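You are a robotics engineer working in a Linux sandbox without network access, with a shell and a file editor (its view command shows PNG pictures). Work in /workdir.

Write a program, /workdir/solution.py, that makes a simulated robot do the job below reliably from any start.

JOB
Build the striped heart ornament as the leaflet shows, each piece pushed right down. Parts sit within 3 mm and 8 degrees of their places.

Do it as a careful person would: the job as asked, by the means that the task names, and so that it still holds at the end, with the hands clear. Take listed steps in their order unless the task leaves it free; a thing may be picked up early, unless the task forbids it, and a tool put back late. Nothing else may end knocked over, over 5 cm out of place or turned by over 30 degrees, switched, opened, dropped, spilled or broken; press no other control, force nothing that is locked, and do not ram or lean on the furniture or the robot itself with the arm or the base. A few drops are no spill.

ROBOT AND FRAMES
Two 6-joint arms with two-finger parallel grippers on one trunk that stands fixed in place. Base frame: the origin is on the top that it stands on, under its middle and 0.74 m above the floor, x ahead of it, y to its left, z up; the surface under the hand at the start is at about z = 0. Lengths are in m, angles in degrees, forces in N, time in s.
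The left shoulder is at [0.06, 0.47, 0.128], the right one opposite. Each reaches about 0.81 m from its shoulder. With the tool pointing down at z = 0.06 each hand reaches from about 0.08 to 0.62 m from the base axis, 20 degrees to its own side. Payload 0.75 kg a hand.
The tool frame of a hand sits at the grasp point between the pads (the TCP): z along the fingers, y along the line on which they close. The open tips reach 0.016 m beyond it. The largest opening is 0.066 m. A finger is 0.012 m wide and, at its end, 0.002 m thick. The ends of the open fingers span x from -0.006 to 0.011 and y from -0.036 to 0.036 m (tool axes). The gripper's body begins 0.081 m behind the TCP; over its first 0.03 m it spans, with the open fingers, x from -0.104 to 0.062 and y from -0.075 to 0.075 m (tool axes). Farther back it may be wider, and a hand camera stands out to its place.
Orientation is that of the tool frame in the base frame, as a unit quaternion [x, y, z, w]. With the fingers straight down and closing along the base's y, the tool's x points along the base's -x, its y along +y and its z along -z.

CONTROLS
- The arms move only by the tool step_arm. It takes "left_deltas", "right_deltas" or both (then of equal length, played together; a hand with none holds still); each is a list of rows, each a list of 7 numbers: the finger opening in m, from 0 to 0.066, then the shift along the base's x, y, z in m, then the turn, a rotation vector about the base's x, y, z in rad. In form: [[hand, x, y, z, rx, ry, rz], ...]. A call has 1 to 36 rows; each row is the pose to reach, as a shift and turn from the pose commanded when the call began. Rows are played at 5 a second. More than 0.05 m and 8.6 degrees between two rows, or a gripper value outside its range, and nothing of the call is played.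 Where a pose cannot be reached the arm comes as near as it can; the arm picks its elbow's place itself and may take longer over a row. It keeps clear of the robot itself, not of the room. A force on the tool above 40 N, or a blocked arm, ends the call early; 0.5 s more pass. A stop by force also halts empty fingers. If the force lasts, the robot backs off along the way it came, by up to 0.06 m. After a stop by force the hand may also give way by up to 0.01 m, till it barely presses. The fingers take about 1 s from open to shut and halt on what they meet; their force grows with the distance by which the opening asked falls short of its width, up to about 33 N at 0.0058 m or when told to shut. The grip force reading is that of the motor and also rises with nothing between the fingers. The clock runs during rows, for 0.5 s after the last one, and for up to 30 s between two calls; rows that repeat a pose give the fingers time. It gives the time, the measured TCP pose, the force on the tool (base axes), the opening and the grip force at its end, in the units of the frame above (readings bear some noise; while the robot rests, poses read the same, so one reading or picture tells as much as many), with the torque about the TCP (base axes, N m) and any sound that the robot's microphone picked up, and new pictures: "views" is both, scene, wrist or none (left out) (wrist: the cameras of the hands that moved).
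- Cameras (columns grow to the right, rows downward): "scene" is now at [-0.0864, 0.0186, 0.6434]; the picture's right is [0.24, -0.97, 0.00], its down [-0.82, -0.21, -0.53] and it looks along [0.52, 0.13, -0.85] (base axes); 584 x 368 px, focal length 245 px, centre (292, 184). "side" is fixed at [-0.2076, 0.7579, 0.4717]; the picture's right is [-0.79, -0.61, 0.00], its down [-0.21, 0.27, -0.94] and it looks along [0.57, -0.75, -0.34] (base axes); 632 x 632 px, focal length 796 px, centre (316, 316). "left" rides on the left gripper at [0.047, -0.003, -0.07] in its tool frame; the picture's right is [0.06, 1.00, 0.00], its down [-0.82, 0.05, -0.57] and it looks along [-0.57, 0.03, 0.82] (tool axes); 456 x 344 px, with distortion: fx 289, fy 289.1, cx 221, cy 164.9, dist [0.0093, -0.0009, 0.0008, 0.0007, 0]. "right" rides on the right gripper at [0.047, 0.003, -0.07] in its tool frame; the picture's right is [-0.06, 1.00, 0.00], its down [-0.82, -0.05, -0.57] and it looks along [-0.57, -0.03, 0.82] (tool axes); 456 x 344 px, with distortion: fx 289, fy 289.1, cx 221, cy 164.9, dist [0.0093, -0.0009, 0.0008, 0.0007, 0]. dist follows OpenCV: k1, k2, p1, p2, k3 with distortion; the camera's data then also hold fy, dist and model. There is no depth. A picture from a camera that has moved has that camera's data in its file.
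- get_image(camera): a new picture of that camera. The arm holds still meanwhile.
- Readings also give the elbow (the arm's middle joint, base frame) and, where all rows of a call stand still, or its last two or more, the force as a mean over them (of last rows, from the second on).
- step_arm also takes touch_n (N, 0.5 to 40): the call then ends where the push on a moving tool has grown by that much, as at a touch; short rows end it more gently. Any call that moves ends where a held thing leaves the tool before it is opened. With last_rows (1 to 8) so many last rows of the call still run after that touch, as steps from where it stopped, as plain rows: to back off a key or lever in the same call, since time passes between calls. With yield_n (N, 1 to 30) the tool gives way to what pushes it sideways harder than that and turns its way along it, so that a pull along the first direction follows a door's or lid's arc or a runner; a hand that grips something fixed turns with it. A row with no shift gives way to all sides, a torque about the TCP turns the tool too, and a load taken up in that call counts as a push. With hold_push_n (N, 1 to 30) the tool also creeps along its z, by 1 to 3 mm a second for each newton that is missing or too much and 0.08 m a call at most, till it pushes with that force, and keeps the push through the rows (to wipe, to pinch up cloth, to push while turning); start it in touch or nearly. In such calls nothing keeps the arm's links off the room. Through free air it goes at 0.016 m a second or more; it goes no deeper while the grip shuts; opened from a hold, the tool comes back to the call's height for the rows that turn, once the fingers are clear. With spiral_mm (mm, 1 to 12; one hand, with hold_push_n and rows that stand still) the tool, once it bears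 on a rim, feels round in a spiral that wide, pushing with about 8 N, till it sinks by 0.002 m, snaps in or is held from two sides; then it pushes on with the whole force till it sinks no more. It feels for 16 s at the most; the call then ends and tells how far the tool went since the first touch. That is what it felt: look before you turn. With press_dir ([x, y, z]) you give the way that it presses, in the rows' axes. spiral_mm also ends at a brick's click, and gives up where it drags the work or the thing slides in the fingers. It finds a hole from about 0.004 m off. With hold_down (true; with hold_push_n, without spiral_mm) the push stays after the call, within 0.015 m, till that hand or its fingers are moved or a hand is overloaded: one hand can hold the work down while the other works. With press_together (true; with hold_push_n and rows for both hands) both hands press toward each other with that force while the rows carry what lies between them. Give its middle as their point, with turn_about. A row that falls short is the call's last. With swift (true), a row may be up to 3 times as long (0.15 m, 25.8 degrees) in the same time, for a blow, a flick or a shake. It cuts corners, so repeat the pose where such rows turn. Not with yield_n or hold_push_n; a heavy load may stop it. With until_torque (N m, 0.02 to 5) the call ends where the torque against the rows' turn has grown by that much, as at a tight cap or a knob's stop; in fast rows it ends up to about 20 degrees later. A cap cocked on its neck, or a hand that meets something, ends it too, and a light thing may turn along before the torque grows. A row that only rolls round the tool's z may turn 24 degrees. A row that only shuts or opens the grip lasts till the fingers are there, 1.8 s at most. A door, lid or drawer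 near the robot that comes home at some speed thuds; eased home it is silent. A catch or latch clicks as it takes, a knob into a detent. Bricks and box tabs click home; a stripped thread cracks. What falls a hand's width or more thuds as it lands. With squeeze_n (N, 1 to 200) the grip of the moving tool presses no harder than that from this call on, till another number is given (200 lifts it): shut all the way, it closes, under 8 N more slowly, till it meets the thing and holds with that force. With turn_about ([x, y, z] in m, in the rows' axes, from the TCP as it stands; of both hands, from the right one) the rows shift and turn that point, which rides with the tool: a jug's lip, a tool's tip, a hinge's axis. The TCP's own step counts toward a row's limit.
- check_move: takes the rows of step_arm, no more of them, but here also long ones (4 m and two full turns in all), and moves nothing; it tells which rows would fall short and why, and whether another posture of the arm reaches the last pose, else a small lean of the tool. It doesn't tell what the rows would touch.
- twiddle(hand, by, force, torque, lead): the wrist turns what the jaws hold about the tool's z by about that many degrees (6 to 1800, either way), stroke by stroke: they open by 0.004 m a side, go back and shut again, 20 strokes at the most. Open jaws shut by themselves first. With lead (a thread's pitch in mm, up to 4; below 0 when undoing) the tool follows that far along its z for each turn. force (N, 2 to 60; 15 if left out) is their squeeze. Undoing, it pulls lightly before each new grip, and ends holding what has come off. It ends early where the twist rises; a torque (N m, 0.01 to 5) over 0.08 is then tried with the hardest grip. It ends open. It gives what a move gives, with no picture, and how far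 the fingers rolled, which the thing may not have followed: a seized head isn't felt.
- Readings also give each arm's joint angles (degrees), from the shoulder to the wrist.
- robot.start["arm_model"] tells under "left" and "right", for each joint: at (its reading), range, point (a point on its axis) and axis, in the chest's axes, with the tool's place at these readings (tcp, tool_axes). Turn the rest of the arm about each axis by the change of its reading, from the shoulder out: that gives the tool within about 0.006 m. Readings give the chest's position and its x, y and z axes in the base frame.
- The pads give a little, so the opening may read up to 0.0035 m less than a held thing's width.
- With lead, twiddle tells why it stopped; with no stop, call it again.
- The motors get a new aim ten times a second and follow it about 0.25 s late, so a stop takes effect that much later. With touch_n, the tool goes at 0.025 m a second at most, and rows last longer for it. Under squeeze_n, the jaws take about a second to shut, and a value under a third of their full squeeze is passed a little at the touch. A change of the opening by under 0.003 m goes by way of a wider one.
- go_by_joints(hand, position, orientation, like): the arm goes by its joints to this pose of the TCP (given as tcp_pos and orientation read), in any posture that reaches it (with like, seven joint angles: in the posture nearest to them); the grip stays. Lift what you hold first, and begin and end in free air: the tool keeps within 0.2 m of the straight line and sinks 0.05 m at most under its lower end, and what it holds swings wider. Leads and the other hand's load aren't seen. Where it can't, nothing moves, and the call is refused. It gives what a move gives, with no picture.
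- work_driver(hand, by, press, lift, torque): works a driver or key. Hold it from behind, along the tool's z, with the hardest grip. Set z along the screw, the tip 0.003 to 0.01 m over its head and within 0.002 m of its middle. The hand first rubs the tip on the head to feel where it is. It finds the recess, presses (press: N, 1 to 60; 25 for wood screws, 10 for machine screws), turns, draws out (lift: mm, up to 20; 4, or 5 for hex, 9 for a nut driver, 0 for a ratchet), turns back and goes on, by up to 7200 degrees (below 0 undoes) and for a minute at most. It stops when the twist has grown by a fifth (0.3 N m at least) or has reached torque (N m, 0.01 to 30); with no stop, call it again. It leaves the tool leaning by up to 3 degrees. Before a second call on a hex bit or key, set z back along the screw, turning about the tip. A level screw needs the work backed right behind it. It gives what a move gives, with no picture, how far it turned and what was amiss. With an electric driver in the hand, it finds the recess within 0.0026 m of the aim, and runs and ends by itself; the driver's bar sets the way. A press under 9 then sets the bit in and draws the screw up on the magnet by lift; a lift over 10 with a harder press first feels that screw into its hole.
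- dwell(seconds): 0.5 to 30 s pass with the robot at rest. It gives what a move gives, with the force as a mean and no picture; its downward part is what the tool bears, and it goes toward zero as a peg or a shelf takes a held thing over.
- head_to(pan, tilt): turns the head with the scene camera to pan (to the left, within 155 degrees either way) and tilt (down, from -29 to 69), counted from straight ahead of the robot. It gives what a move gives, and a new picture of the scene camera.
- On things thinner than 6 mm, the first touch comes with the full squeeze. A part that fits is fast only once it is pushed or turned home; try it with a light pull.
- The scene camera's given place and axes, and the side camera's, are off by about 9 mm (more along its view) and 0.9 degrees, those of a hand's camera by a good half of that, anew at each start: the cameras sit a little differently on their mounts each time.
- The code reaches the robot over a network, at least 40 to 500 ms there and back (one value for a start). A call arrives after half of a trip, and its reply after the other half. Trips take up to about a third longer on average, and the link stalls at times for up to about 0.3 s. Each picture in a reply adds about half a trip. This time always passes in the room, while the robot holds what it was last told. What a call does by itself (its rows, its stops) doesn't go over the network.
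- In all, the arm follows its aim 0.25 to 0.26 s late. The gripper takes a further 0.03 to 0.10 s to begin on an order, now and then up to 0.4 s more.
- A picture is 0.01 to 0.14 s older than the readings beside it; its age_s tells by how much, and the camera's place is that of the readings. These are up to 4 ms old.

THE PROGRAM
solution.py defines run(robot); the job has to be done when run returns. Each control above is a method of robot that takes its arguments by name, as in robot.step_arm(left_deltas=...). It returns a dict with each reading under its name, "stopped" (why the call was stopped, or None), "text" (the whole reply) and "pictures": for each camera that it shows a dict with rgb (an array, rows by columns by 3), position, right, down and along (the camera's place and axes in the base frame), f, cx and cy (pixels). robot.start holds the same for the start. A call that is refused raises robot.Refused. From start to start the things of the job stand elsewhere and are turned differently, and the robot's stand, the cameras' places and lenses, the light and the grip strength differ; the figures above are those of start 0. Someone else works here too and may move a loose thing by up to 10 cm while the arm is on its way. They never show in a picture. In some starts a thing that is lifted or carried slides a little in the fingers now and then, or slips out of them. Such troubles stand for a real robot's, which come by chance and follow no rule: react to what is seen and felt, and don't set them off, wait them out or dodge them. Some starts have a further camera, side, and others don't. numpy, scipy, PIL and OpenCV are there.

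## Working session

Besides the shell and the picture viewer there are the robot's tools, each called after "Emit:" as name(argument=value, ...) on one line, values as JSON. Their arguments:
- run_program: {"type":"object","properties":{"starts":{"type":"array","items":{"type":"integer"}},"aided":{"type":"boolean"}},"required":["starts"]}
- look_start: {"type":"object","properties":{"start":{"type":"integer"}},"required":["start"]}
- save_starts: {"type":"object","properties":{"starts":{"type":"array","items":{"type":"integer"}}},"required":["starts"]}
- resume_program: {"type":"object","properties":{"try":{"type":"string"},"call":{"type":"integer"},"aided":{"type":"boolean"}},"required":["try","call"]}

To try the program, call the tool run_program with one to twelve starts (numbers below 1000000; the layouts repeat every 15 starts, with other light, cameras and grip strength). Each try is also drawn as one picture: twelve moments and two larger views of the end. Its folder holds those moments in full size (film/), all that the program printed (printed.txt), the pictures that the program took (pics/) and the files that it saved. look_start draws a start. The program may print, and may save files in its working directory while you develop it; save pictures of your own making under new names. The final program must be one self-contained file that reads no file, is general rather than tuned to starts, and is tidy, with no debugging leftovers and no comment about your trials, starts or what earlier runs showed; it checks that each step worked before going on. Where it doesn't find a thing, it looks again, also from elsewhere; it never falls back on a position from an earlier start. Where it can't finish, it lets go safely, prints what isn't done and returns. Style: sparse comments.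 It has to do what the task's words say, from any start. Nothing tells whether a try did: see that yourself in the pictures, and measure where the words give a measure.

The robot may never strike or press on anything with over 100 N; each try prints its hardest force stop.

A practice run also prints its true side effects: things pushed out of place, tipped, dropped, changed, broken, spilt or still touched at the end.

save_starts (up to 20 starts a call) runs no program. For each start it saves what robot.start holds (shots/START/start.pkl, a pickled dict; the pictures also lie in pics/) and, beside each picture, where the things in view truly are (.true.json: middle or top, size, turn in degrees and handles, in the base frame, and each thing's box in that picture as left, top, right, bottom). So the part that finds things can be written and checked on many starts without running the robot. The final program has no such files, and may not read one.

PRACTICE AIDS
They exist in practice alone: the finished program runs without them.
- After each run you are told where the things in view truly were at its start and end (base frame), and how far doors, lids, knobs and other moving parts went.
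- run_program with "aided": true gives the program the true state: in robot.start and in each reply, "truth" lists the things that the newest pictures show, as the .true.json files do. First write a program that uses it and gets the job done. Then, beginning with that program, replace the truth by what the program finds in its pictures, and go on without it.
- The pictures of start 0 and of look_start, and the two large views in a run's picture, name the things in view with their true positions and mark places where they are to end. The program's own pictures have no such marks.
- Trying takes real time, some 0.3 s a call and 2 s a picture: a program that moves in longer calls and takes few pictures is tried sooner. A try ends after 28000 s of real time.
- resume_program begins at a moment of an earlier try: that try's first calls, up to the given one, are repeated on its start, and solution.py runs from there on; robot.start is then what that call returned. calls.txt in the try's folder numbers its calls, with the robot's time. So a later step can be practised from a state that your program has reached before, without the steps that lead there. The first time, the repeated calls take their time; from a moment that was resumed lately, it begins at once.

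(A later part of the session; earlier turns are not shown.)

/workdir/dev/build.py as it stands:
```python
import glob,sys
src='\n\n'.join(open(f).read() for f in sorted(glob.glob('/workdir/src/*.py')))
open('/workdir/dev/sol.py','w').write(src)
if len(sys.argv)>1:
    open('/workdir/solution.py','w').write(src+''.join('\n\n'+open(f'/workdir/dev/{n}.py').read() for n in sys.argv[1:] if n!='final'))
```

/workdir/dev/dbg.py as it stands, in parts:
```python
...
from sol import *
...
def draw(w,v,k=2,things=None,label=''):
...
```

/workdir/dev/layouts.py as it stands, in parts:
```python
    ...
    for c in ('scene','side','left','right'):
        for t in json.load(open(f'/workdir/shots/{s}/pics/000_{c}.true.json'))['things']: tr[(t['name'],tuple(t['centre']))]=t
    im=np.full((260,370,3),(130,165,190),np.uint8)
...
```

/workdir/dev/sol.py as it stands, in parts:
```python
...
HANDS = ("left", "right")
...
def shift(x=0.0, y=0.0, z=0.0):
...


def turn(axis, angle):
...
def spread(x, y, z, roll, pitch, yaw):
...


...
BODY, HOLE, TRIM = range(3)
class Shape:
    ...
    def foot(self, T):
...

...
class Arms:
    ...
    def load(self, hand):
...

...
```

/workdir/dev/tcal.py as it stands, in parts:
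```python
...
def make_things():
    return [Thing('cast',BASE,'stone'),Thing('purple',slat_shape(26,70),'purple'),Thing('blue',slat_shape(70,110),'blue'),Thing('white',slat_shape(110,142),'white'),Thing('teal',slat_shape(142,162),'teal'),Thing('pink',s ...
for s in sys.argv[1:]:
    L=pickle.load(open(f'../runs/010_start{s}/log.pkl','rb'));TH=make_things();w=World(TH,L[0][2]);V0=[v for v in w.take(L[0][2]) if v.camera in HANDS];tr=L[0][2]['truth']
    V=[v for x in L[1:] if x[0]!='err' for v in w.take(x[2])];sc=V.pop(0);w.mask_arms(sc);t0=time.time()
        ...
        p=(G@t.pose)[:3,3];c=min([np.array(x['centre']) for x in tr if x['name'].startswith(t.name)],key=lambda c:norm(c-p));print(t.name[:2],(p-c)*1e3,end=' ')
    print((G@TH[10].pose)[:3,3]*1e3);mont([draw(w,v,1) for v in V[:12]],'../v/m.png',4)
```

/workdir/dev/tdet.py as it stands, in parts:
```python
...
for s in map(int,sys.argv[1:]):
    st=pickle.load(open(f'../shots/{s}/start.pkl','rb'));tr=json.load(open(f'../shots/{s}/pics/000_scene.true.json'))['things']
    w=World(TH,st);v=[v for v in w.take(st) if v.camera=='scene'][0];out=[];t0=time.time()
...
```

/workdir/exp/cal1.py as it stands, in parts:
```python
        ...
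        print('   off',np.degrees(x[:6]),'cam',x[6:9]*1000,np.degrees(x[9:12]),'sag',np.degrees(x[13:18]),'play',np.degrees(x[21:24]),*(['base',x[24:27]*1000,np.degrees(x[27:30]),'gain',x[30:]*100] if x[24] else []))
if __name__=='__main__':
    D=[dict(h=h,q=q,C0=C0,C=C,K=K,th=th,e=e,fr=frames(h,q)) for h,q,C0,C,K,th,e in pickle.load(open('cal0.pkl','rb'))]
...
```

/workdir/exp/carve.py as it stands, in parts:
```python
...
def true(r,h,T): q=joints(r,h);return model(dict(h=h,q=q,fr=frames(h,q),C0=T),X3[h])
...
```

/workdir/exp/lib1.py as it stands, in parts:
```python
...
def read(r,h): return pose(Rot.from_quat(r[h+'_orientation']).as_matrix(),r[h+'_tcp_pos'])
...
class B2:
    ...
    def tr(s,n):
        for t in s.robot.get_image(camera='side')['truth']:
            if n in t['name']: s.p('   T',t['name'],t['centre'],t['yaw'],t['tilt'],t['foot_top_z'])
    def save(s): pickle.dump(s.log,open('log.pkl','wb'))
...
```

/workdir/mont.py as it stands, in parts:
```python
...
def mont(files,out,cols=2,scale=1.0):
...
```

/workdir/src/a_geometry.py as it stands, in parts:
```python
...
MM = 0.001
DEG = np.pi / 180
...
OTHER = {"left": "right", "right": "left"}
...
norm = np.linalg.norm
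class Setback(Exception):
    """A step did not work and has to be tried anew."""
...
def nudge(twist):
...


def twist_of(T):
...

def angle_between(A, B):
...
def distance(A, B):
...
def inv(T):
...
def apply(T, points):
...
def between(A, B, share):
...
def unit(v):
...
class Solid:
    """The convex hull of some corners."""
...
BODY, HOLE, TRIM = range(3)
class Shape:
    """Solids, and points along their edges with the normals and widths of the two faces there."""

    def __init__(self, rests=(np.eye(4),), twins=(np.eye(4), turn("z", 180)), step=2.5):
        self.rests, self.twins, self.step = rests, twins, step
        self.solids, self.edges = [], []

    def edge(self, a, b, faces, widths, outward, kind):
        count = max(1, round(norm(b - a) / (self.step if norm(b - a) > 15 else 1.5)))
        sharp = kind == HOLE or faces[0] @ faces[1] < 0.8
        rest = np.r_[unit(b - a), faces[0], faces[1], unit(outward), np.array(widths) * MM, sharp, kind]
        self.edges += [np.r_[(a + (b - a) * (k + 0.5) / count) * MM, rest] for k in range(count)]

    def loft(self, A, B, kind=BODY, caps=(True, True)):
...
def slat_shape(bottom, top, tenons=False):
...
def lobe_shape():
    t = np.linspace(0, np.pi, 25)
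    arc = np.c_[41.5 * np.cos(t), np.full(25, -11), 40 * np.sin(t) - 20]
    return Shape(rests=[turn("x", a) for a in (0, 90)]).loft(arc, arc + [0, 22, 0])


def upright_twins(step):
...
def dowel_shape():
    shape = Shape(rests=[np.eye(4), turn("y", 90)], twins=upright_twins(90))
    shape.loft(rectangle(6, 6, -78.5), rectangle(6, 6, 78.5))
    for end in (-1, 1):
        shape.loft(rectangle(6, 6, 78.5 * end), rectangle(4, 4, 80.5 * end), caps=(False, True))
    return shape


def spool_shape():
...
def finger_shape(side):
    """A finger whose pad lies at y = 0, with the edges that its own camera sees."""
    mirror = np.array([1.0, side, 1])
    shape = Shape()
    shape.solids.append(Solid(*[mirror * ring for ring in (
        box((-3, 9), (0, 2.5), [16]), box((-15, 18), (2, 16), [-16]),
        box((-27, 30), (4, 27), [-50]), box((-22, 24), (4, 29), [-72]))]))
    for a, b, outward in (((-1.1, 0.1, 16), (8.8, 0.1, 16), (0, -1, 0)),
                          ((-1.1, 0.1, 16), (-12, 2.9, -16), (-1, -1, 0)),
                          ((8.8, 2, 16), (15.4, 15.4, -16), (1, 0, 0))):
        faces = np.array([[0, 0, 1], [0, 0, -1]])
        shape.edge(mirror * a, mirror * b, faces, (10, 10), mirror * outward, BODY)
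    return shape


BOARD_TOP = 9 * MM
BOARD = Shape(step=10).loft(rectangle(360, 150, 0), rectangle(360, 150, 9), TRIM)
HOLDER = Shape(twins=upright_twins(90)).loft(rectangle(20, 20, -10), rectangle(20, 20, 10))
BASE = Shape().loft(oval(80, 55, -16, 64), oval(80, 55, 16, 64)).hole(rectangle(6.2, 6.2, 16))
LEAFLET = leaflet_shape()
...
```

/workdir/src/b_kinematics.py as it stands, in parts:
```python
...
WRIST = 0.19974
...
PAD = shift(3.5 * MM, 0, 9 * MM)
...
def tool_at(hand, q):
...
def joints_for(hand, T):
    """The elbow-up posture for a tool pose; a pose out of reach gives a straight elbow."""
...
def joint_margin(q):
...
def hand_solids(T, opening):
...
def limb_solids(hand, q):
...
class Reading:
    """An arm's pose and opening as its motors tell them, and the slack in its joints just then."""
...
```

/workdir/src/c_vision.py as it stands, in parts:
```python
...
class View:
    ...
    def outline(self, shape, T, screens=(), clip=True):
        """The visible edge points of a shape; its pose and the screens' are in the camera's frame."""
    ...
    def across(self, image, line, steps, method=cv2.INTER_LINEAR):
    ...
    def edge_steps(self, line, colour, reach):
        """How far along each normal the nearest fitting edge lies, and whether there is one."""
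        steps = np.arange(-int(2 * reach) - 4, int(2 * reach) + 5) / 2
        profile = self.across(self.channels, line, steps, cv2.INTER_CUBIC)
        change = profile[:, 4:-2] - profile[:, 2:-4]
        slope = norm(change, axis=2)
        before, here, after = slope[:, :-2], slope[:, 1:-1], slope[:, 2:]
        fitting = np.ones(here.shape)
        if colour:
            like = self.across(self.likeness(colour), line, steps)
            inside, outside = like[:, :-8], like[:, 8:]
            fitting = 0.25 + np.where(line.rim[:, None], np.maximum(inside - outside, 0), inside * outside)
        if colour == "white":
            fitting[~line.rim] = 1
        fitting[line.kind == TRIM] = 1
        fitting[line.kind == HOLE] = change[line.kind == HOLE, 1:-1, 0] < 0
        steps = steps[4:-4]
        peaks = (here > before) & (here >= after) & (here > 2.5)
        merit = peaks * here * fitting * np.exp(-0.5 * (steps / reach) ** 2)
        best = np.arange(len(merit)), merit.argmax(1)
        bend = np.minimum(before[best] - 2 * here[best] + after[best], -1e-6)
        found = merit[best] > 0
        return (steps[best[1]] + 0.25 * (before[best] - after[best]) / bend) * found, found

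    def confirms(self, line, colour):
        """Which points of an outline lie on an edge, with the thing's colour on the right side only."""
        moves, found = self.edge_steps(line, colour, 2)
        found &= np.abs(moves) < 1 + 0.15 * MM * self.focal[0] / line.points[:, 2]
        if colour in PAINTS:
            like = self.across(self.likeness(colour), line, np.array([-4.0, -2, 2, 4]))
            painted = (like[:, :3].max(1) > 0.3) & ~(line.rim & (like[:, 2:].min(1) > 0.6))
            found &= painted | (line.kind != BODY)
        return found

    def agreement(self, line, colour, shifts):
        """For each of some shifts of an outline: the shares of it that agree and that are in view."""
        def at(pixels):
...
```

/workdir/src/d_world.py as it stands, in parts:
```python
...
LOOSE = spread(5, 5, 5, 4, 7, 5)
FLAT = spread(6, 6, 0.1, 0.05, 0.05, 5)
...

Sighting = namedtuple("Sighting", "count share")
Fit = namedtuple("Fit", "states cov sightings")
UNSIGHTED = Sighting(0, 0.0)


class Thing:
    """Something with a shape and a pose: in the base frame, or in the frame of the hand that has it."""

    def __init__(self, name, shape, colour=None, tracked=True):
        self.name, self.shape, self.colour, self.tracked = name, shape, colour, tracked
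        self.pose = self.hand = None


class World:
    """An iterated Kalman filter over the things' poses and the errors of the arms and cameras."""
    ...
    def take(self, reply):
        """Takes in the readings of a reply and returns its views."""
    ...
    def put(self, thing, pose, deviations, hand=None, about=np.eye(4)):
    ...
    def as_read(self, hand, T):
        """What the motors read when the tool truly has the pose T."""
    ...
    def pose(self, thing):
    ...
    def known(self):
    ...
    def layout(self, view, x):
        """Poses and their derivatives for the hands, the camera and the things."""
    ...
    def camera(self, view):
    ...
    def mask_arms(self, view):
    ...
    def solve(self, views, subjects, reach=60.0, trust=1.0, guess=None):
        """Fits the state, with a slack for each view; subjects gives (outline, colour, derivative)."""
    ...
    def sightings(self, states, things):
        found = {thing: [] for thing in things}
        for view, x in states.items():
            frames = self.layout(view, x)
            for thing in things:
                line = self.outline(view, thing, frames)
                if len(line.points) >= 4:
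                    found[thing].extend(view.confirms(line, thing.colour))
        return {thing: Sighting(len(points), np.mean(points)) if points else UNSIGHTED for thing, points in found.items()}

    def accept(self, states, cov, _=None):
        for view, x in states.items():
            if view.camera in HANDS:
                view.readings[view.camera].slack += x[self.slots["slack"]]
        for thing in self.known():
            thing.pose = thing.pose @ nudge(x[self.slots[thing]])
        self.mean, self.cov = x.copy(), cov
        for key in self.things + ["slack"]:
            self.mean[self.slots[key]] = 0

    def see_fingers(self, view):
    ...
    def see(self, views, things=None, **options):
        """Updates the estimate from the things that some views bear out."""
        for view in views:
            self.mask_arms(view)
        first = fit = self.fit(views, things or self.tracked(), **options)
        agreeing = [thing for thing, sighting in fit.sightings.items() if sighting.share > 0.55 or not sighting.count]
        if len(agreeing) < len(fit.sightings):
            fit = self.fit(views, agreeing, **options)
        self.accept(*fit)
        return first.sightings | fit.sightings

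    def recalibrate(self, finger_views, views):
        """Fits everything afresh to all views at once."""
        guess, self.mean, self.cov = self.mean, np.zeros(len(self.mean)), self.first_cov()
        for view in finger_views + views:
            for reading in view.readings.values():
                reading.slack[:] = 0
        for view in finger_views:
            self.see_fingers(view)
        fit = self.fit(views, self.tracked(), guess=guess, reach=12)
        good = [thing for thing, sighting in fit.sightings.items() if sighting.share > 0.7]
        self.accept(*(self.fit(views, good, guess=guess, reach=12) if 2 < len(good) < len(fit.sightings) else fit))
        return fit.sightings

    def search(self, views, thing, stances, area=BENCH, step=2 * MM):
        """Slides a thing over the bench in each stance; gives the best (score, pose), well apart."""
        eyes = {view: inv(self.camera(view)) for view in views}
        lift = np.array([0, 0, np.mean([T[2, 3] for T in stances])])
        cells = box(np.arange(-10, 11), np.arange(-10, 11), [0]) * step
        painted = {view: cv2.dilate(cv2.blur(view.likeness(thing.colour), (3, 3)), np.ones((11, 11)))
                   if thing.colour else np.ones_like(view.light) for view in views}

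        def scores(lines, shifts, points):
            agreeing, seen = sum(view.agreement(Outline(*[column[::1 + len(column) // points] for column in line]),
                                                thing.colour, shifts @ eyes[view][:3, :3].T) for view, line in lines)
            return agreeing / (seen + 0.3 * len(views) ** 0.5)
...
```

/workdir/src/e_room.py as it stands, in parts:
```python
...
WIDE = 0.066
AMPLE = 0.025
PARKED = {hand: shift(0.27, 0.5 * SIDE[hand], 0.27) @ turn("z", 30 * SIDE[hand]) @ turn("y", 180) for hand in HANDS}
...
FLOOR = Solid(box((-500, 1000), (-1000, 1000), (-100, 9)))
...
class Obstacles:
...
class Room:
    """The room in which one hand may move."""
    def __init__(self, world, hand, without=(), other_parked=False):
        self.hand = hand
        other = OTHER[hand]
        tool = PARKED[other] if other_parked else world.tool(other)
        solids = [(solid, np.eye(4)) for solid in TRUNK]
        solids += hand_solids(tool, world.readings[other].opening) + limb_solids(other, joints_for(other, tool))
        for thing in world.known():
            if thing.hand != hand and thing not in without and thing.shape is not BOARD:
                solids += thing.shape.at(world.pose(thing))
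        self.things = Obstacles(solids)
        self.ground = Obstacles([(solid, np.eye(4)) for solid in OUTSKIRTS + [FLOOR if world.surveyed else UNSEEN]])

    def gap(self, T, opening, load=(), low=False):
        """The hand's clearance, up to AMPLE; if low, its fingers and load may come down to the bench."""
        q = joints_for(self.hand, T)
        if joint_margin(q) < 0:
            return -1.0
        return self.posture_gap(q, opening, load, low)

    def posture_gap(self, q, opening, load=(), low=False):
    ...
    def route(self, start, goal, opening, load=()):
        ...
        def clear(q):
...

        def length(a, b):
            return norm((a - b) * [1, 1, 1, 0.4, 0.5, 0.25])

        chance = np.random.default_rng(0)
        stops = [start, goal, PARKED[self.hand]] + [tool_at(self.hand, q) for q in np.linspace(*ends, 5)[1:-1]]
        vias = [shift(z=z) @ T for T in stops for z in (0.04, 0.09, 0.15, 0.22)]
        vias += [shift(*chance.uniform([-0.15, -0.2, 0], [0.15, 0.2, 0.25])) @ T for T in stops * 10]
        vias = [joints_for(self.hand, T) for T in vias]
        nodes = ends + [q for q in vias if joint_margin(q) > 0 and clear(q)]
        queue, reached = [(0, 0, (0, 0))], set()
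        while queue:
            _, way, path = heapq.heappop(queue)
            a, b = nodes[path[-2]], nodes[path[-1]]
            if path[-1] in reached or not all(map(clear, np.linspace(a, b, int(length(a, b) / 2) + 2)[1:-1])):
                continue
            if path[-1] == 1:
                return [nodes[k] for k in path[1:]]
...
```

```bash
cd /workdir/dev && cat > tbias.py <<'E'
from dbg import *
exec(open('tcal.py').read().split('for s in')[0])
for s in sys.argv[1:]:
    L=pickle.load(open(f'../runs/010_start{s}/log.pkl','rb'));TH=make_things()[:11];w=World(TH,L[0][2]);V0=[v for v in w.take(L[0][2]) if v.camera in HANDS];tr=list(L[0][2]['truth'])
    V=[v for x in L[1:] if x[0]!='err' for v in w.take(x[2])];sc=V.pop(0)
    for t in TH[:10]:
        x=[x for x in tr if x['name'].startswith(t.name)][0];tr.remove(x)
        if x['tilt']: continue
        T=shift(*x['centre'][:2],x['foot_top_z'][0]-t.shape.foot(np.eye(4)))@turn('z',x['yaw']);w.put(t,T,spread(.1,.1,.01,.02,.02,.4))
    w.put(TH[10],shift(*TH[8].pose[:2,3],.019),spread(.1,.1,.01,.02,.02,.4))
    w.see([sc],trust=.03)
    for v in V0: w.see_fingers(v)
    for v in V: w.see([v],trust=.03)
    w.recalibrate(V0,V+[sc])
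    for cam in ('scene','left','right'):
        R={t:[] for t in w.known()};A=[]
        for v in V+[sc]:
            if v.camera!=cam: continue
            fr=w.layout(v,w.mean)
            for t in w.known():
                l=w.outline(v,t,fr)
                if len(l.points)<4: continue
                m,f=v.edge_steps(l,t.colour,2);k=f&(abs(m)<1.5);R[t]+=list(m[k&l.rim])
                lum=v.across(v.light,l,np.array([-3.,3]));A+=list(np.c_[l.rim,lum[:,1]-lum[:,0],l.kind==HOLE,m][k])
        A=np.array(A);c=np.linalg.lstsq(A[:,:-1],A[:,-1],rcond=None)[0]
        print(s,cam[0],' '.join(f'{t.name[:2]} {np.mean(r):5.2f}' for t,r in R.items() if r),'| rim,lum,hole',c.round(2).tolist(),'sd %.2f'%np.std(A[:,-1]-A[:,:-1]@c))
    k=[draw(w,V[i],4) for i in(1,8)];mont([x[150:850,450:1350] for x in k],'../v/m.png',2)
E
python3 tbias.py 0 8 10 4
```

```text
0 s ca -0.20 pu -0.30 bl -0.12 wh -0.44 pi -0.23 re -0.29 re -0.25 sq  0.02 wo -0.51 ho -0.25 | rim,lum,hole [-0.25, 0.04, 0.37] sd 0.34
0 l ca -0.34 pu -0.47 bl -0.49 wh -0.07 pi -0.20 re -0.42 re -0.39 sq  0.03 wo -0.38 ho -0.33 | rim,lum,hole [-0.3, -0.08, 0.17] sd 0.35
0 r ca -0.33 pu -0.45 wh -0.08 pi -0.47 re -0.58 sq -0.18 wo -0.20 ho -0.51 | rim,lum,hole [-0.36, -0.06, 0.35] sd 0.41
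8 s ca -0.19 pu -0.33 bl -0.29 te -0.28 pi -0.21 re -0.29 sq -0.05 wo -0.48 ho -0.14 | rim,lum,hole [-0.21, -0.1, 0.26] sd 0.31
8 l ca -0.24 pu -0.40 bl -0.47 te -0.55 pi -0.27 re -0.63 sq  0.05 wo -0.01 ho -0.16 | rim,lum,hole [-0.23, -0.4, 0.17] sd 0.45
8 r ca -0.33 pu -0.49 bl -0.50 pi -0.31 re -0.40 sq  0.04 wo -0.27 ho -0.33 | rim,lum,hole [-0.34, -0.03, 0.2] sd 0.37
10 s ca -0.18 pu -0.29 bl -0.14 te -0.32 pi -0.50 re -0.31 re -0.05 sq  0.00 wo  0.03 ho -0.27 | rim,lum,hole [-0.23, 0.05, 0.38] sd 0.39
10 l ca -0.36 pu -0.39 bl -0.41 te -0.46 pi -0.31 re -0.41 re -0.41 sq  0.03 wo -0.16 ho -0.23 | rim,lum,hole [-0.27, -0.22, 0.13] sd 0.38
10 r ca -0.30 pu -0.49 bl -0.56 te -0.63 pi -0.25 re -0.61 re -0.43 sq  0.02 wo -0.18 ho -0.47 | rim,lum,hole [-0.29, -0.14, 0.18] sd 0.39
4 s ca -0.20 pu -0.39 bl -0.14 wh -0.18 te -0.27 pi -0.20 re -0.26 re -0.26 sq -0.06 wo -0.24 ho -0.25 | rim,lum,hole [-0.2, -0.07, 0.2] sd 0.32
4 l ca -0.29 pu -0.46 bl -0.38 wh -0.20 te -0.58 pi -0.24 re -0.60 re -0.60 sq -0.01 wo -0.19 ho -0.19 | rim,lum,hole [-0.26, -0.39, 0.2] sd 0.42
4 r ca -0.30 pu -0.40 bl -0.59 wh -0.34 pi -0.27 re -0.60 sq -0.24 wo -0.17 ho -0.41 | rim,lum,hole [-0.32, -0.2, 0.27] sd 0.38
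```

View /workdir/v/m.png

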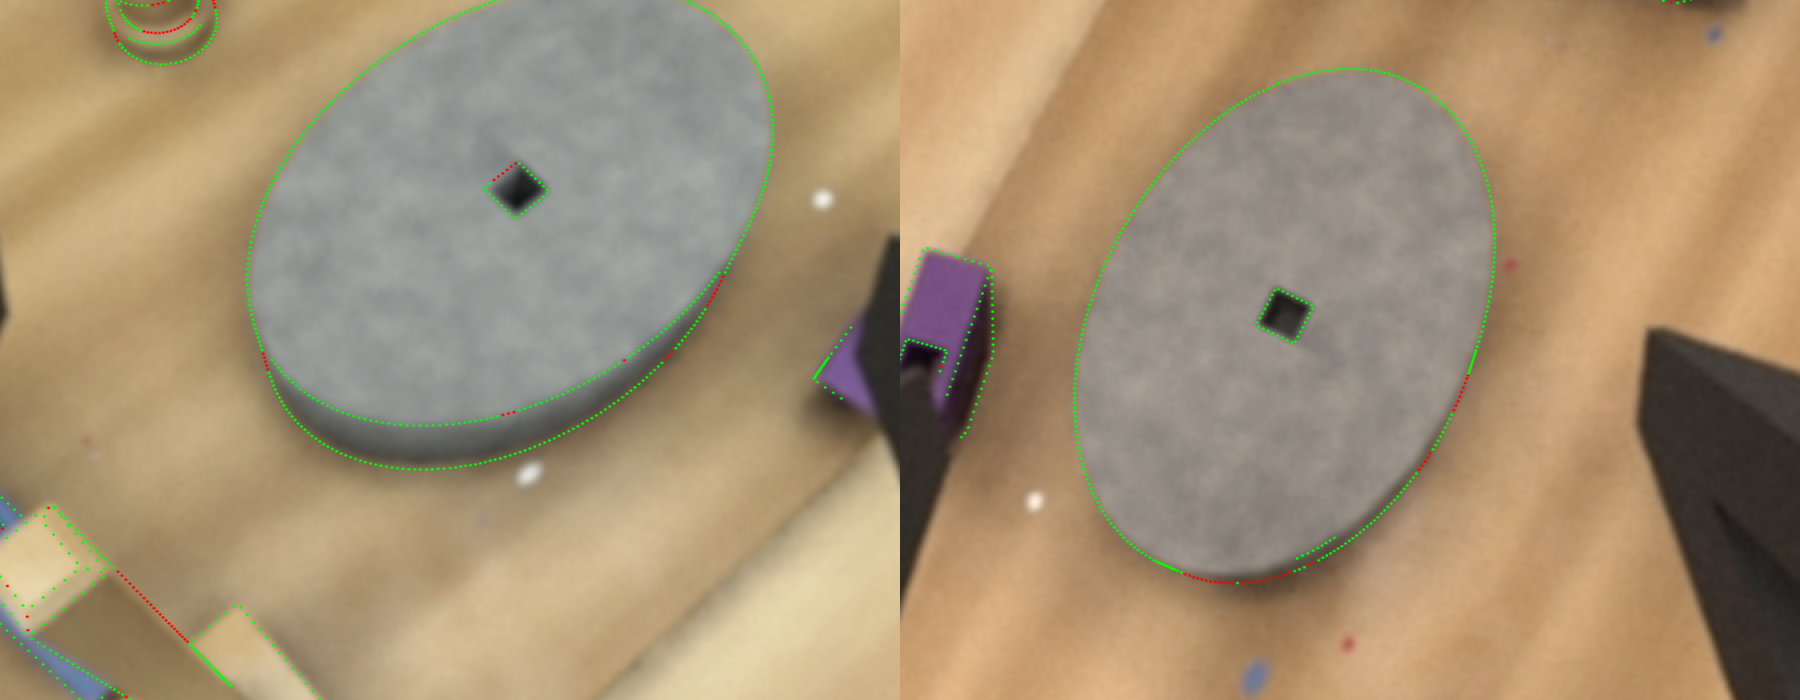

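```bash
cd /workdir && python3 - <<'E'
p='src/a_geometry.py';s=open(p).read()
s=s.replace('''turn("z", 180)), step=2.5):
        self.rests, self.twins, self.step = rests, twins, step
''','''turn("z", 180)), step=2.5, rounding=0.3):
        self.rests, self.twins, self.step, self.rounding = rests, twins, step, rounding
''')
s=s.replace('''        self.edges += [np.r_[(a + (b - a) * (k + 0.5) / count) * MM, rest] for k in range(count)]
''','''        inset = self.rounding * unit(outward) * (sharp and kind == BODY)
        self.edges += [np.r_[(a + (b - a) * (k + 0.5) / count - inset) * MM, rest] for k in range(count)]
''')
s=s.replace('turn("y", 90)], twins=upright_twins(90))','turn("y", 90)], twins=upright_twins(90), rounding=0)')
s=s.replace("    shape = Shape()\n    shape.solids.append(Solid(*[mirror","    shape = Shape(rounding=0)\n    shape.solids.append(Solid(*[mirror")
s=s.replace('Shape(rests=[turn("x", a) for a in (0, 90)]).loft(arc','Shape(rests=[turn("x", a) for a in (0, 90, 180)]).loft(arc')
open(p,'w').write(s)
p='src/c_vision.py';s=open(p).read()
s=s.replace('''        return (steps[best[1]] + 0.25 * (before[best] - after[best]) / bend) * found, found
''','''        bloom = 0.12 * line.rim * bool(colour)
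        return (steps[best[1]] + 0.25 * (before[best] - after[best]) / bend + bloom) * found, found
''')
s=s.replace('''    def confirms(self, line, colour):
        """Which points of an outline lie on an edge, with the thing's colour on the right side only."""
''','''    def confirms(self, line, colour):
        """The share of an outline that lies on fitting edges: in all, and in its worst direction."""
''').replace('''            found &= painted | (line.kind != BODY)
        return found
''','''            found &= painted | (line.kind != BODY)
        whole, part = (normals.T @ normals for normals in (line.normals, line.normals[found]))
        ratio = np.linalg.solve(whole + 4 * np.eye(2), part + 4 * found.mean() * np.eye(2))
        return found.mean(), np.linalg.eigvals(ratio).real.min()
''')
open(p,'w').write(s)
p='src/d_world.py';s=open(p).read()
s=s.replace('"count share")','"count share worst")').replace("UNSIGHTED = Sighting(0, 0.0)\n","")
i=s.index('        found = {thing: [] for');j=s.index('    def accept')
s=s[:i]+'''        sums = {thing: np.zeros(3) for thing in things}
        for view, x in states.items():
            frames = self.layout(view, x)
            for thing in things:
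                line = self.outline(view, thing, frames)
                if len(line.points) >= 4:
                    sums[thing] += len(line.points) * np.r_[1, view.confirms(line, thing.colour)]
        return {thing: Sighting(total[0], *total[1:] / max(1, total[0])) for thing, total in sums.items()}

'''+s[j:]
s=s.replace('''    def recalibrate(''','''    def choose(self, views, thing, poses, deviations, about=np.eye(4)):
        """Fits a thing from each of some poses and keeps the best fit; earlier ones are preferred."""
        trials = []
        for k, pose in enumerate(poses):
            self.put(thing, pose, deviations, thing.hand, about)
            fit = self.fit(views, [thing])
            trials.append((quality(fit.sightings[thing]) - 0.01 * k, pose, fit))
        _, thing.pose, fit = max(trials, key=lambda trial: trial[0])
        thing.pose = thing.pose @ nudge(fit.states[views[0]][self.slots[thing]])
        return self.see(views, [thing], reach=3)[thing]

    def recalibrate(''')
s=s.replace('''class Thing:''','''def quality(sighting):
    return (sighting.share + sighting.worst) / 2


class Thing:''')
s=s.replace('''        eyes = {view: inv(self.camera(view)) for view in views}
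        lift''','''        for view in views:
            self.mask_arms(view)
        eyes = {view: inv(self.camera(view)) for view in views}
        lift''')
open(p,'w').write(s)
p='src/e_room.py';s=open(p).read()
s=s.replace('''        self.hand = hand
        other = OTHER[hand]
''','''        self.hand, self.zeros = hand, world.mean[world.slots["arm", hand]][:6] / DEG
        other = OTHER[hand]
''')
s=s.replace('''    def gap(self, T, opening, load=(), low=False):''','''    def reaches(self, T, margin=0):
        q = joints_for(self.hand, T)
        return min(joint_margin(q), joint_margin(q - self.zeros)) > margin

    def gap(self, T, opening, load=(), low=False):''')
s=s.replace('''        q = joints_for(self.hand, T)
        if joint_margin(q) < 0:
            return -1.0
        return self.posture_gap(q, opening, load, low)
''','''        return self.posture_gap(joints_for(self.hand, T), opening, load, low) if self.reaches(T) else -1.0
''')
s=s.replace('''        vias = [joints_for(self.hand, T) for T in vias]
        nodes = ends + [q for q in vias if joint_margin(q) > 0 and clear(q)]
''','''        nodes = ends + list(filter(clear, [joints_for(self.hand, T) for T in vias if self.reaches(T)]))
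''')
open(p,'w').write(s)
E
cat > src/f_arms.py <<'E'
# ---------------------------------------------------------------- moving

class Arms:
    """Moves the tools to true poses. Each move starts from the reading, which makes up for the last one's lag."""

    def __init__(self, robot, world):
        self.robot, self.world = robot, world
        self.opening = {hand: WIDE for hand in HANDS}

    def held(self, hand):
        return next((thing for thing in self.world.known() if thing.hand == hand), None)

    def send(self, hand, poses, views="wrist"):
        origin = self.world.readings[hand].tool
        while poses:
            count = len(poses) if len(poses) <= 36 else 30
            batch, poses = poses[:count], poses[count:]
            rows = [[self.opening[hand], *(T - origin)[:3, 3].tolist(), *twist_of(T @ inv(origin))[3:].tolist()]
                    for T in batch]
            try:
                reply = self.robot.step_arm(**{hand + "_deltas": rows}, views="none" if poses else views)
            except self.robot.Refused as refusal:
                raise Setback(f"a move was refused: {refusal}")
            pictures, origin, thing = self.world.take(reply), batch[-1], self.held(hand)
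            if thing and self.world.readings[hand].opening < 5 * MM:
                thing.pose = thing.hand = None
                raise Setback(f"the {thing.name} slipped out of the fingers")
            if reply["stopped"]:
                raise Setback(reply["stopped"])
        return pictures

    def follow(self, hand, poses, views):
        return self.send(hand, [self.world.as_read(hand, T) for T in poses + poses[-1:]], views)

    def straight(self, hand, *goals, step=0.01, views="wrist"):
        poses = [self.world.tool(hand)]
        for goal in goals:
            start = poses[-1]
            count = int(max(distance(start, goal) / step, angle_between(start, goal) / 3)) + 1
            poses += [between(start, goal, k / count) for k in range(1, count + 1)]
        return self.follow(hand, poses[1:], views)

    def rise(self, hand, height, views="wrist"):
        count = int(abs(height) / (0.008 if height > 0 else 0.003)) + 1
        heights = np.r_[np.arange(1, count + 1), count] * height / count
        return self.send(hand, [shift(z=z) @ self.world.readings[hand].tool for z in heights], views)

    def steer(self, hand, point, offset):
        """Shifts a point that rides with the tool; sideways by tipping the wrist, which has little friction."""
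        tool, read = self.world.tool(hand), self.world.readings[hand].tool
        lever = point - apply(tool, np.array([0, 0, -WRIST]))
        tip = np.clip(np.array([-offset[1], offset[0], 0]) / lever[2], -1.2 * DEG, 1.2 * DEG)
        wrist = apply(read, np.array([0, 0, -WRIST]))
        goal = shift(z=offset[2] - np.cross(tip, lever)[2]) @ nudge(np.r_[wrist, tip]) @ shift(*-wrist) @ read
        return self.send(hand, [between(read, goal, share) for share in (0.4, 0.8, 1, 1)])

    def travel(self, hand, goal, views="wrist"):
        thing = self.held(hand)
        load = thing.shape.at(thing.pose) if thing else ()
        opening = max(self.opening[hand], self.world.readings[hand].opening)
        route = Room(self.world, hand).route(self.world.tool(hand), goal, opening, load)
        if route is None:
            raise Setback(f"the {hand} arm finds no clear way")
        poses = []
        for a, b in zip(route, route[1:]):
            fine = [tool_at(hand, q) for q in np.linspace(a, b, 11)]
            rows = 10 * max(max(distance(A, B) / 0.03, angle_between(A, B) / 7) for A, B in zip(fine, fine[1:]))
            speeds = np.r_[0.3, 0.7, np.ones(max(0, int(rows) - 1)), 0.7, 0.3]
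            poses += [tool_at(hand, a + (b - a) * share) for share in speeds.cumsum() / speeds.sum()]
        return self.follow(hand, poses, views)

    def park(self, hand):
        if distance(self.world.tool(hand), PARKED[hand]) > 0.05:
            self.travel(hand, PARKED[hand], "none")

    def grip(self, hand, opening, views="none"):
        self.opening[hand] = float(min(opening, WIDE))
        return self.send(hand, [self.world.readings[hand].tool] * 3, views)

    def picture(self, camera):
        return self.world.take(self.robot.get_image(camera=camera))
E
cat > src/g_pieces.py <<'E'
# ---------------------------------------------------------------- pieces and ways to hold them

Grip = namedtuple("Grip", "pose width")
Pick = namedtuple("Pick", "hand twin grip opening way")
Goal = namedtuple("Goal", "cost seat twin")
Meeting = namedtuple("Meeting", "place twin grip")
TILTS = (-45, -30, -15, 0, 10, 20, 30, 40, 50, 60)
PLAY = 0.02


class Piece(Thing):
    """A part of the ornament. It slides down over its support, or into it, by its stroke to a seat on the base."""

    def __init__(self, name, shape, colour, height, stroke, support, grips, places=(0,)):
        super().__init__(name, shape, colour)
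        self.seats = [shift(x * MM, 0, height * MM) for x in places]
        self.stroke, self.support, self.seat = stroke * MM, support, None
        self.sole = np.array([0, 0, shape.foot(np.eye(4))])
        own = Obstacles(shape.at(np.eye(4)))
        self.grips = [grip for grip in grips if own.gap(hand_solids(grip.pose, grip.width + 9 * MM)) > 4 * MM]


def grips(width, pads, faces=(0,), tilts=TILTS):
    """The wrist leans towards the piece's x by the tilt, with the camera on top."""
    return [Grip(turn("x", face) @ shift(x * MM, 0, z * MM) @ turn("y", 180 + tilt) @ inv(PAD), width * MM)
            for face in faces for x, z in pads for tilt in tilts]


def make_pieces(base):
    dowel = Piece("dowel", dowel_shape(), None, 74.5, 22, base,
                  grips(12, [(-2, 0), (-2, 45), (2.5, 0)], tilts=(50, 60, 70, 90, 110)))
    pieces = [dowel, Piece("spool", spool_shape(), None, 33, 139, dowel,
                           grips(32, [(-4, 12)], tilts=(0, 25, 48, 54, 60, 70, 90)))]
    widths = (26, 70, 110, 142, 162, 168)
    for k, colour in enumerate(("purple", "blue", "white", "teal", "pink")):
        bottom, top = widths[k:k + 2]
        ways = grips(22, [(0, 2.5), (12, 2.5), (min(45, 0.28 * top), 2.5)])
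        ways += grips(22, [(0, 1), (min(30, 0.4 * bottom), 1)], [180])
        ways += grips(23, [(min(x, 0.4 * bottom), 1.5) for x in (0, 12, 30)], [90, 270])
        pieces.append(Piece(f"{colour} slat", slat_shape(bottom, top, colour == "pink"), colour,
                            61.5 + 23 * k, 105 - 23 * k, dowel, ways))
    ways = grips(22, [(0, 0), (12, 0), (22, -2)]) + grips(22, [(0, 6), (20, 8)], [180])
    ways += grips(40, [(0, 1.5)], [90, 270])
    return pieces + [Piece(f"{which} red lobe", lobe_shape(), "red", 185, 12, pieces[-1], ways, (-42, 42))
                     for which in ("first", "second")]


def tightness(gap):
    return (max(0.018 - gap, 0) / 0.005) ** 2 if gap > 2.5 * MM else np.inf


def awkwardness(piece, grasp):
    """How badly a tool pose, in the frame of the upright piece, suits putting it in."""
    pad, tilt = (grasp @ PAD)[:3, 3], np.arctan2(grasp[2, 0], -grasp[2, 2]) / DEG
    if abs(grasp[2, 1]) > 0.2 or not 5 < tilt < 78 or norm(pad[:2]) > 0.027:
        return np.inf
    return (max(30 - tilt, 0) / 12) ** 2 + tilt / 40 + (norm(pad) / 0.018) ** 2


class Planner:
    """Finds ways to get one piece to its seat: at once, or by way of a free spot or of the other hand."""

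    def __init__(self, world, piece, base, board):
        self.world, self.piece, self.base, self.board = world, piece, base, board
        self.rooms = {hand: Room(world, hand, [piece], other_parked=True) for hand in HANDS}
        self.bench = Obstacles([(FLOOR, shift(z=-BOARD_TOP))] + BOARD.at(board.pose))
        self.upright = [twin for twin in piece.shape.twins if twin[2, 2] > 0.5]
        taken = [other.seat for other in world.things if isinstance(other, Piece) and other.seat is not None]
        self.seats = [seat for seat in piece.seats if all(distance(seat, other) > MM for other in taken)]

    def goal(self, hand, grip, margin=3):
        room, best = self.rooms[hand], Goal(np.inf, None, None)
        awkward = awkwardness(self.piece, grip.pose)
        for seat, twin in itertools.product(self.seats, self.upright):
            down = self.base.pose @ seat @ twin @ grip.pose
            way = [shift(z=z) @ down for z in np.linspace(0, self.piece.stroke + 0.03, 4)]
            if awkward < best.cost and all(room.reaches(T, margin) for T in way):
                q = joints_for(hand, down)
                cost = awkward + tightness(min(room.gap(T, grip.width + 0.03, low=True) for T in way))
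                cost += (max(65 - q[2], 0) / 15) ** 2 + (max(35 - q[4], q[4] - 90, 0) / 15) ** 2
                best = min(best, Goal(cost, seat, twin), key=lambda goal: goal.cost)
        return best

    @cached_property
    def goal_costs(self):
        return {hand: [self.goal(hand, grip).cost for grip in self.piece.grips] for hand in HANDS}

    def access(self, hand, grip, pose, lift=0.028):
        """The cost of gripping the piece where it has this pose, the opening for it, and the shifts that lead away."""
        room, T, best = self.rooms[hand], pose @ grip.pose, (np.inf, None, None)
        if T[2, 2] > -0.3 or not room.reaches(T, 3):
            return best
        load = self.piece.shape.at(inv(grip.pose))
        resting = min(room.things.gap(self.piece.shape.at(pose)) - MM, 8 * MM)
        outward = unit((pose - self.base.pose)[:3, 3] * [1, 1, 0])
        for opening, direction in itertools.product((PLAY, 0.6 * PLAY), ([0, 0, 1], -T[:3, 2], outward + [0, 0, 1])):
            extra, opening = 2 * (opening < PLAY), grip.width + opening
            if best[0] <= extra or self.bench.gap(hand_solids(T, opening)[:2]) < 0:
                continue
            way = [np.array([0, 0, lift]) + share * 0.08 * unit(np.array(direction)) for share in (0, 0.33, 0.67, 1)]
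            cost = extra + tightness(room.gap(T, opening, low=True))
            for U in [shift(*step) @ T for step in way]:
                if cost < best[0]:
                    free = room.things.gap([(solid, U @ V) for solid, V in load]) > resting
                    cost = max(cost, extra + tightness(room.gap(U, opening, low=True))) if free else np.inf
            if cost < best[0]:
                best = cost, opening, (way[0], way[-1])
        return best

    def pick(self, lift):
        options = []
        for hand, twin in itertools.product(HANDS, self.piece.shape.twins):
            for grip, goal_cost in zip(self.piece.grips, self.goal_costs[hand]):
                T = self.piece.pose @ twin @ grip.pose
                if T[2, 2] < -0.3 and self.rooms[hand].reaches(T, 3):
                    upright = grip.pose[2, 2] < -0.4
                    onward = min(goal_cost, (9 if upright else 14) + norm((grip.pose @ PAD)[:3, 3]) / 0.05)
                    onward += (max(60 - joints_for(hand, T)[2], 0) / 20) ** 2
                    options.append((onward, not upright and goal_cost == np.inf, hand, twin, grip))
        best, least = None, np.inf
        for onward, handed_over, hand, twin, grip in sorted(options, key=lambda option: option[0]):
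            if onward < least:
                cost, opening, way = self.access(hand, grip, self.piece.pose @ twin, lift)
                if handed_over and cost + onward < least:
                    cost += self.meeting(hand, grip)[0]
                if cost + onward < least:
                    best, least = Pick(hand, twin, grip, opening, way), cost + onward
        return best

    def spot(self, hand, grip):
        """A pose on the board in which to leave the piece for a better grip, and the way there."""
        easy = [(taker, other) for taker in HANDS for other, cost in zip(self.piece.grips, self.goal_costs[taker])
                if cost < min(self.goal_costs[taker]) + 0.5]
        poses = [self.board.pose @ shift(x, y, BOARD_TOP - self.piece.sole[2]) @ turn("z", angle) for x, y, angle
                 in itertools.product(np.linspace(-0.3, 0.3, 16), np.linspace(-0.1, 0.1, 6), range(0, 360, 30))]
        poses = [T for T in poses
                 if (np.abs(apply(inv(self.board.pose) @ T, self.piece.shape.corners)[:, :2]) < [0.32, 0.14]).all()]
        here, best, least = self.world.pose(self.piece), None, np.inf
        for T in sorted(poses, key=lambda T: distance(T, here) + angle_between(T, here) * MM):
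            if least > 0.5 and self.rooms[hand].things.gap(self.piece.shape.at(T)) > 0.015:
                cost, opening, way = self.access(hand, grip, T)
                if cost < least:
                    cost += min([self.access(taker, other, T @ twin)[0]
                                 for taker, other in easy for twin in self.upright] + [20])
                if cost < least:
                    best, least = (T, opening, way), cost
        return best

    def meeting(self, giver, grip):
        """The cost of handing the piece over, where to hold it for that, and the taker's grip."""
        taker, load = OTHER[giver], self.piece.shape.at(inv(grip.pose))
        giving = Obstacles([part for back, play in ((0, 0), (0, 0.012), (0.02, 0.012), (0.05, 0.012))
                            for part in hand_solids(grip.pose @ shift(z=-back), grip.width + play)])
        options = []
        for twin in self.piece.shape.twins:
            for other, goal_cost in zip(self.piece.grips, self.goal_costs[taker]):
                if other.pose[2, 2] < -0.4 and other.pose[2, 0] > 0.3:
                    gap = min(giving.gap(hand_solids(twin @ other.pose @ shift(z=-back), other.width + play))
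                              for back, play in ((0, 0), (0, PLAY), (0.025, PLAY)))
                    options.append((tightness(gap) + min(goal_cost, 7), twin, other))
        places = [shift(x, y, z) @ turn("z", yaw) @ turn("y", pitch) @ turn("x", roll)
                  for z in (0.16, 0.24, 0.34) for x, y in ((0.3, 0.12), (0.3, -0.12), (0.17, 0), (0.3, 0))
                  for pitch in (0, -30, 30) for yaw in (90, -90) for roll in range(0, 360, 30)]
        for cost, twin, other in sorted(options, key=lambda option: option[0])[:6]:
            for T in places if cost < np.inf else ():
                tools = {giver: T @ grip.pose, taker: T @ twin @ other.pose}
                ways = [(hand, U @ shift(z=-back)) for hand, U in tools.items() for back in (0, 0.07)]
                if (all(self.rooms[hand].reaches(U, 6) for hand, U in ways)
                        and all(self.rooms[hand].gap(U, WIDE) >= AMPLE for hand, U in ways)
                        and self.rooms[giver].gap(tools[giver], WIDE, load) >= AMPLE and arms_apart(tools)):
                    return cost, Meeting(T, twin, other)
        return np.inf, None


def arms_apart(tools):
    limbs = {hand: limb_solids(hand, joints_for(hand, T)) for hand, T in tools.items()}
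    return all(Obstacles(limbs[OTHER[hand]]).gap(limbs[hand] + hand_solids(T, WIDE)) >= AMPLE
               for hand, T in tools.items())
E
cat > dev/tplan.py <<'E'
from dbg import *
def true_world(s):
    st=pickle.load(open(f'../shots/{s}/start.pkl','rb'));tr={}
    for c in ('scene','side','left','right'):
        for t in json.load(open(f'/workdir/shots/{s}/pics/000_{c}.true.json'))['things']: tr[(t['name'],tuple(t['centre']))]=t
    tr=[t for t in tr.values() if 'corners' not in t]
    base=Thing('base',BASE,'stone');board=Thing('board',BOARD);leaf=Thing('leaflet',LEAFLET);hold=Thing('holder',HOLDER);P=make_pieces(base)
    w=World([base,board,leaf,hold]+P,st);w.take(st);w.surveyed=True
    for t in [base]+P:
        k={'spool':'wooden'}.get(t.name,t.colour if 'slat' in t.name else t.name.split()[-1]);x=[x for x in tr if k in x['name']][0];tr.remove(x)
        R=turn('z',x['yaw'])@turn('x',90*(x['tilt']>45))
        if 0<x['tilt']<45: R=R@turn('y',-x['tilt']*np.sign(R[0,0])) if s else R@turn('x',x['tilt']*np.sign(R[0,1]))
        w.put(t,shift(*x['centre'][:2],x['foot_top_z'][0]-t.shape.foot(R))@R,LOOSE)
    y=base.pose[1,3];w.put(board,shift(.35,y)@turn('z',90),FLAT);w.put(leaf,shift(.4995,y),FLAT);w.put(hold,shift(.255,y+.145,.019),FLAT)
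    for h in HANDS: w.readings[h]=Reading(h,PARKED[h],WIDE)
    return w,base,board,P
def desc(g):
    p=(g.pose@PAD)[:3,3]*1e3;return f"{np.degrees(np.arcsin(-g.pose[0,2])):.0f}/{p[0]:.0f}"
if __name__=='__main__':
  for s in sys.argv[1:]:
    w,base,board,P=true_world(int(s));out=[];t0=time.time()
    for p in P:
        o=p.name[:2]+':';k=None
        for it in range(4):
            pl=Planner(w,p,base,board)
            if k is None:
                k=pl.pick(.028)
                if k is None: o+='NOPICK';break
                h,g=k.hand,k.grip;T=p.pose@k.twin@g.pose;o+=f"{h[0]}{desc(g)}g{1e3*pl.rooms[h].gap(T,k.opening,low=True):.0f}";T=shift(*k.way[1])@T
                if Room(w,h).route(PARKED[h],T,k.opening) is None: o+='NOROUTE0'
            G=pl.goal(h,g)
            if G.cost<np.inf:
                if pl.rooms[h].route(T,shift(z=p.stroke+.03)@base.pose@G.seat@G.twin@g.pose,g.width,p.shape.at(inv(g.pose))) is None: o+='NOROUTE'
                o+=f'c{G.cost:.0f}';break
            sp=pl.spot(h,g) if g.pose[2,2]<-.4 else None
            if sp: p.pose=sp[0];k=None;o+='>spot>';continue
            c,m=pl.meeting(h,g)
            if not m: o+='NOMEET';break
            h,g=OTHER[h],m.grip;T=m.place@m.twin@g.pose;o+=f'>meet{c:.0f}{(m.place[:3,3]*100).round()}>{desc(g)}'
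        p.seat=G.seat if G.seat is not None else pl.seats[0];p.pose=base.pose@p.seat;out.append(o)
    print(s,*out,round(time.time()-t0),flush=True)
E
python3 dev/build.py; cd dev; python3 tplan.py 0 1 2 3 4 5 6 7 > /tmp/a.txt 2>&1 & python3 tplan.py 8 9 10 11 12 13 14 >/tmp/b.txt 2>&1; wait; cat /tmp/a.txt /tmp/b.txt
```

```text
0 do:l50/-2g25c1 sp:r48/-4g9c5 pu:r40/12g24c3 bl:l20/0g25c2 wh:r40/12g7c2 te:l20/0g12c2 pi:r30/0g23c1 fi:l30/0g24c1 se:l30/0g20c1 4
1 do:l50/-2g25c1 sp:r48/-4g18c5 pu:r-30/0g18>spot>r40/12g18c3 bl:l20/12g23c2 wh:r20/12g14c2 te:l30/0g25c1 pi:r30/0g25c1 fi:l20/0g25c2 se:l-15/0g3>spot>l30/0g25c1 5
2 do:l50/-2g25c1 sp:r48/-4g12c5 pu:r30/20g16c7 bl:l30/0g18c1 wh:r20/0g12c2 te:l30/0g25c1 pi:r30/0g24c1 fi:l30/0g25c1 se:r30/0g25c1 4
3 do:l50/-2g25c1 sp:r48/-4g17c5 pu:r40/12g24c3 bl:l30/0g25c1 wh:r30/0g25c1 te:l20/0g25c2 pi:r30/12g4c2 fi:l30/0g25c1 se:r-15/22g17>spot>r20/0g17c2 5
4 do:l50/-2g25c1 sp:l48/-4g16c5 pu:r40/12g20c3 bl:l30/0g18c1 wh:r20/0g18c2 te:l30/0g23c1 pi:r30/0g23c1 fi:l30/0g25c1 se:r30/0g21c1 4
5 do:l50/-2g25c1 sp:r48/-4g13c5 pu:r40/12g11c3 bl:l30/0g23c1 wh:r30/0g15c1 te:l30/0g16c1 pi:r30/0g25c1 fi:l20/0g16c2 se:l30/0g25c1 5
6 do:l50/-2g25c1 sp:l48/-4g11c5 pu:r40/12g24c3 bl:l30/0g18c1 wh:r30/0g21c1 te:l30/0g25c1 pi:r30/0g25c1 fi:l30/0g25c1 se:r20/0g18c2 3
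7 do:l50/-2g25c1 sp:r48/-4g18c5 pu:r40/12g15c3 bl:l30/0g25c1 wh:r30/0g15c1 te:l30/0g25c1 pi:r30/0g25c1 fi:l30/0g18c1 se:r30/0g25c1 2
8 do:l50/-2g25c1 sp:l48/-4g9c5 pu:l-15/0g25>spot>r40/12g16c3 bl:l30/0g18c1 wh:l30/0g25c1 te:l20/0g25c2 pi:r30/0g25c1 fi:l40/0g25c1 se:l30/0g25c1 5
9 do:l50/-2g25c1 sp:r48/-4g11c5 pu:r30/20g18c7 bl:l30/0g25c1 wh:r30/0g23c1 te:l30/0g24c1 pi:r30/0g25c1 fi:l30/0g25c1 se:r30/0g25c1 4
10 do:r50/-2g25c1 sp:r48/-4g11c5 pu:r-15/0g17>spot>r40/12g19c3 bl:l30/12g16c2 wh:l30/30g25>meet2[30. 12. 16.]>30/0c1 te:l30/0g25c1 pi:r30/0g25c1 fi:l30/0g25c1 se:r30/0g25c1 12
11 do:l50/-2g25c1 sp:l48/-4g18c5 pu:r40/12g24c3 bl:l30/0g25c1 wh:r30/0g16c1 te:l20/0g16c2 pi:r30/0g25c1 fi:l30/0g22c1 se:l30/0g25c1 3
12 do:l50/-2g25c1 sp:r48/-4g18c5 pu:r30/10g10>meet4[ 30. -12.  16.]>50/20c3 bl:l20/0g24c2 wh:r30/0g25c1 te:l30/0g18c1 pi:r30/0g24c1 fi:l30/0g15c1 se:r30/0g25c1 8
13 do:l50/-2g25c1 sp:r48/-4g15c5 pu:r40/12g10c3 bl:l20/0g25c2 wh:r20/0g21c2 te:l40/12g14c2 pi:r30/0g24c1 fi:l20/0g25c2 se:l20/0g4c2 3
14 do:l50/-2g25c1 sp:r48/-4g18c5 pu:r30/20g20c7 bl:l30/0g25c1 wh:r30/0g18c1 te:l30/0g25c1 pi:r30/0g23c1 fi:l30/0g20c1 se:l30/0g17c1 3
```

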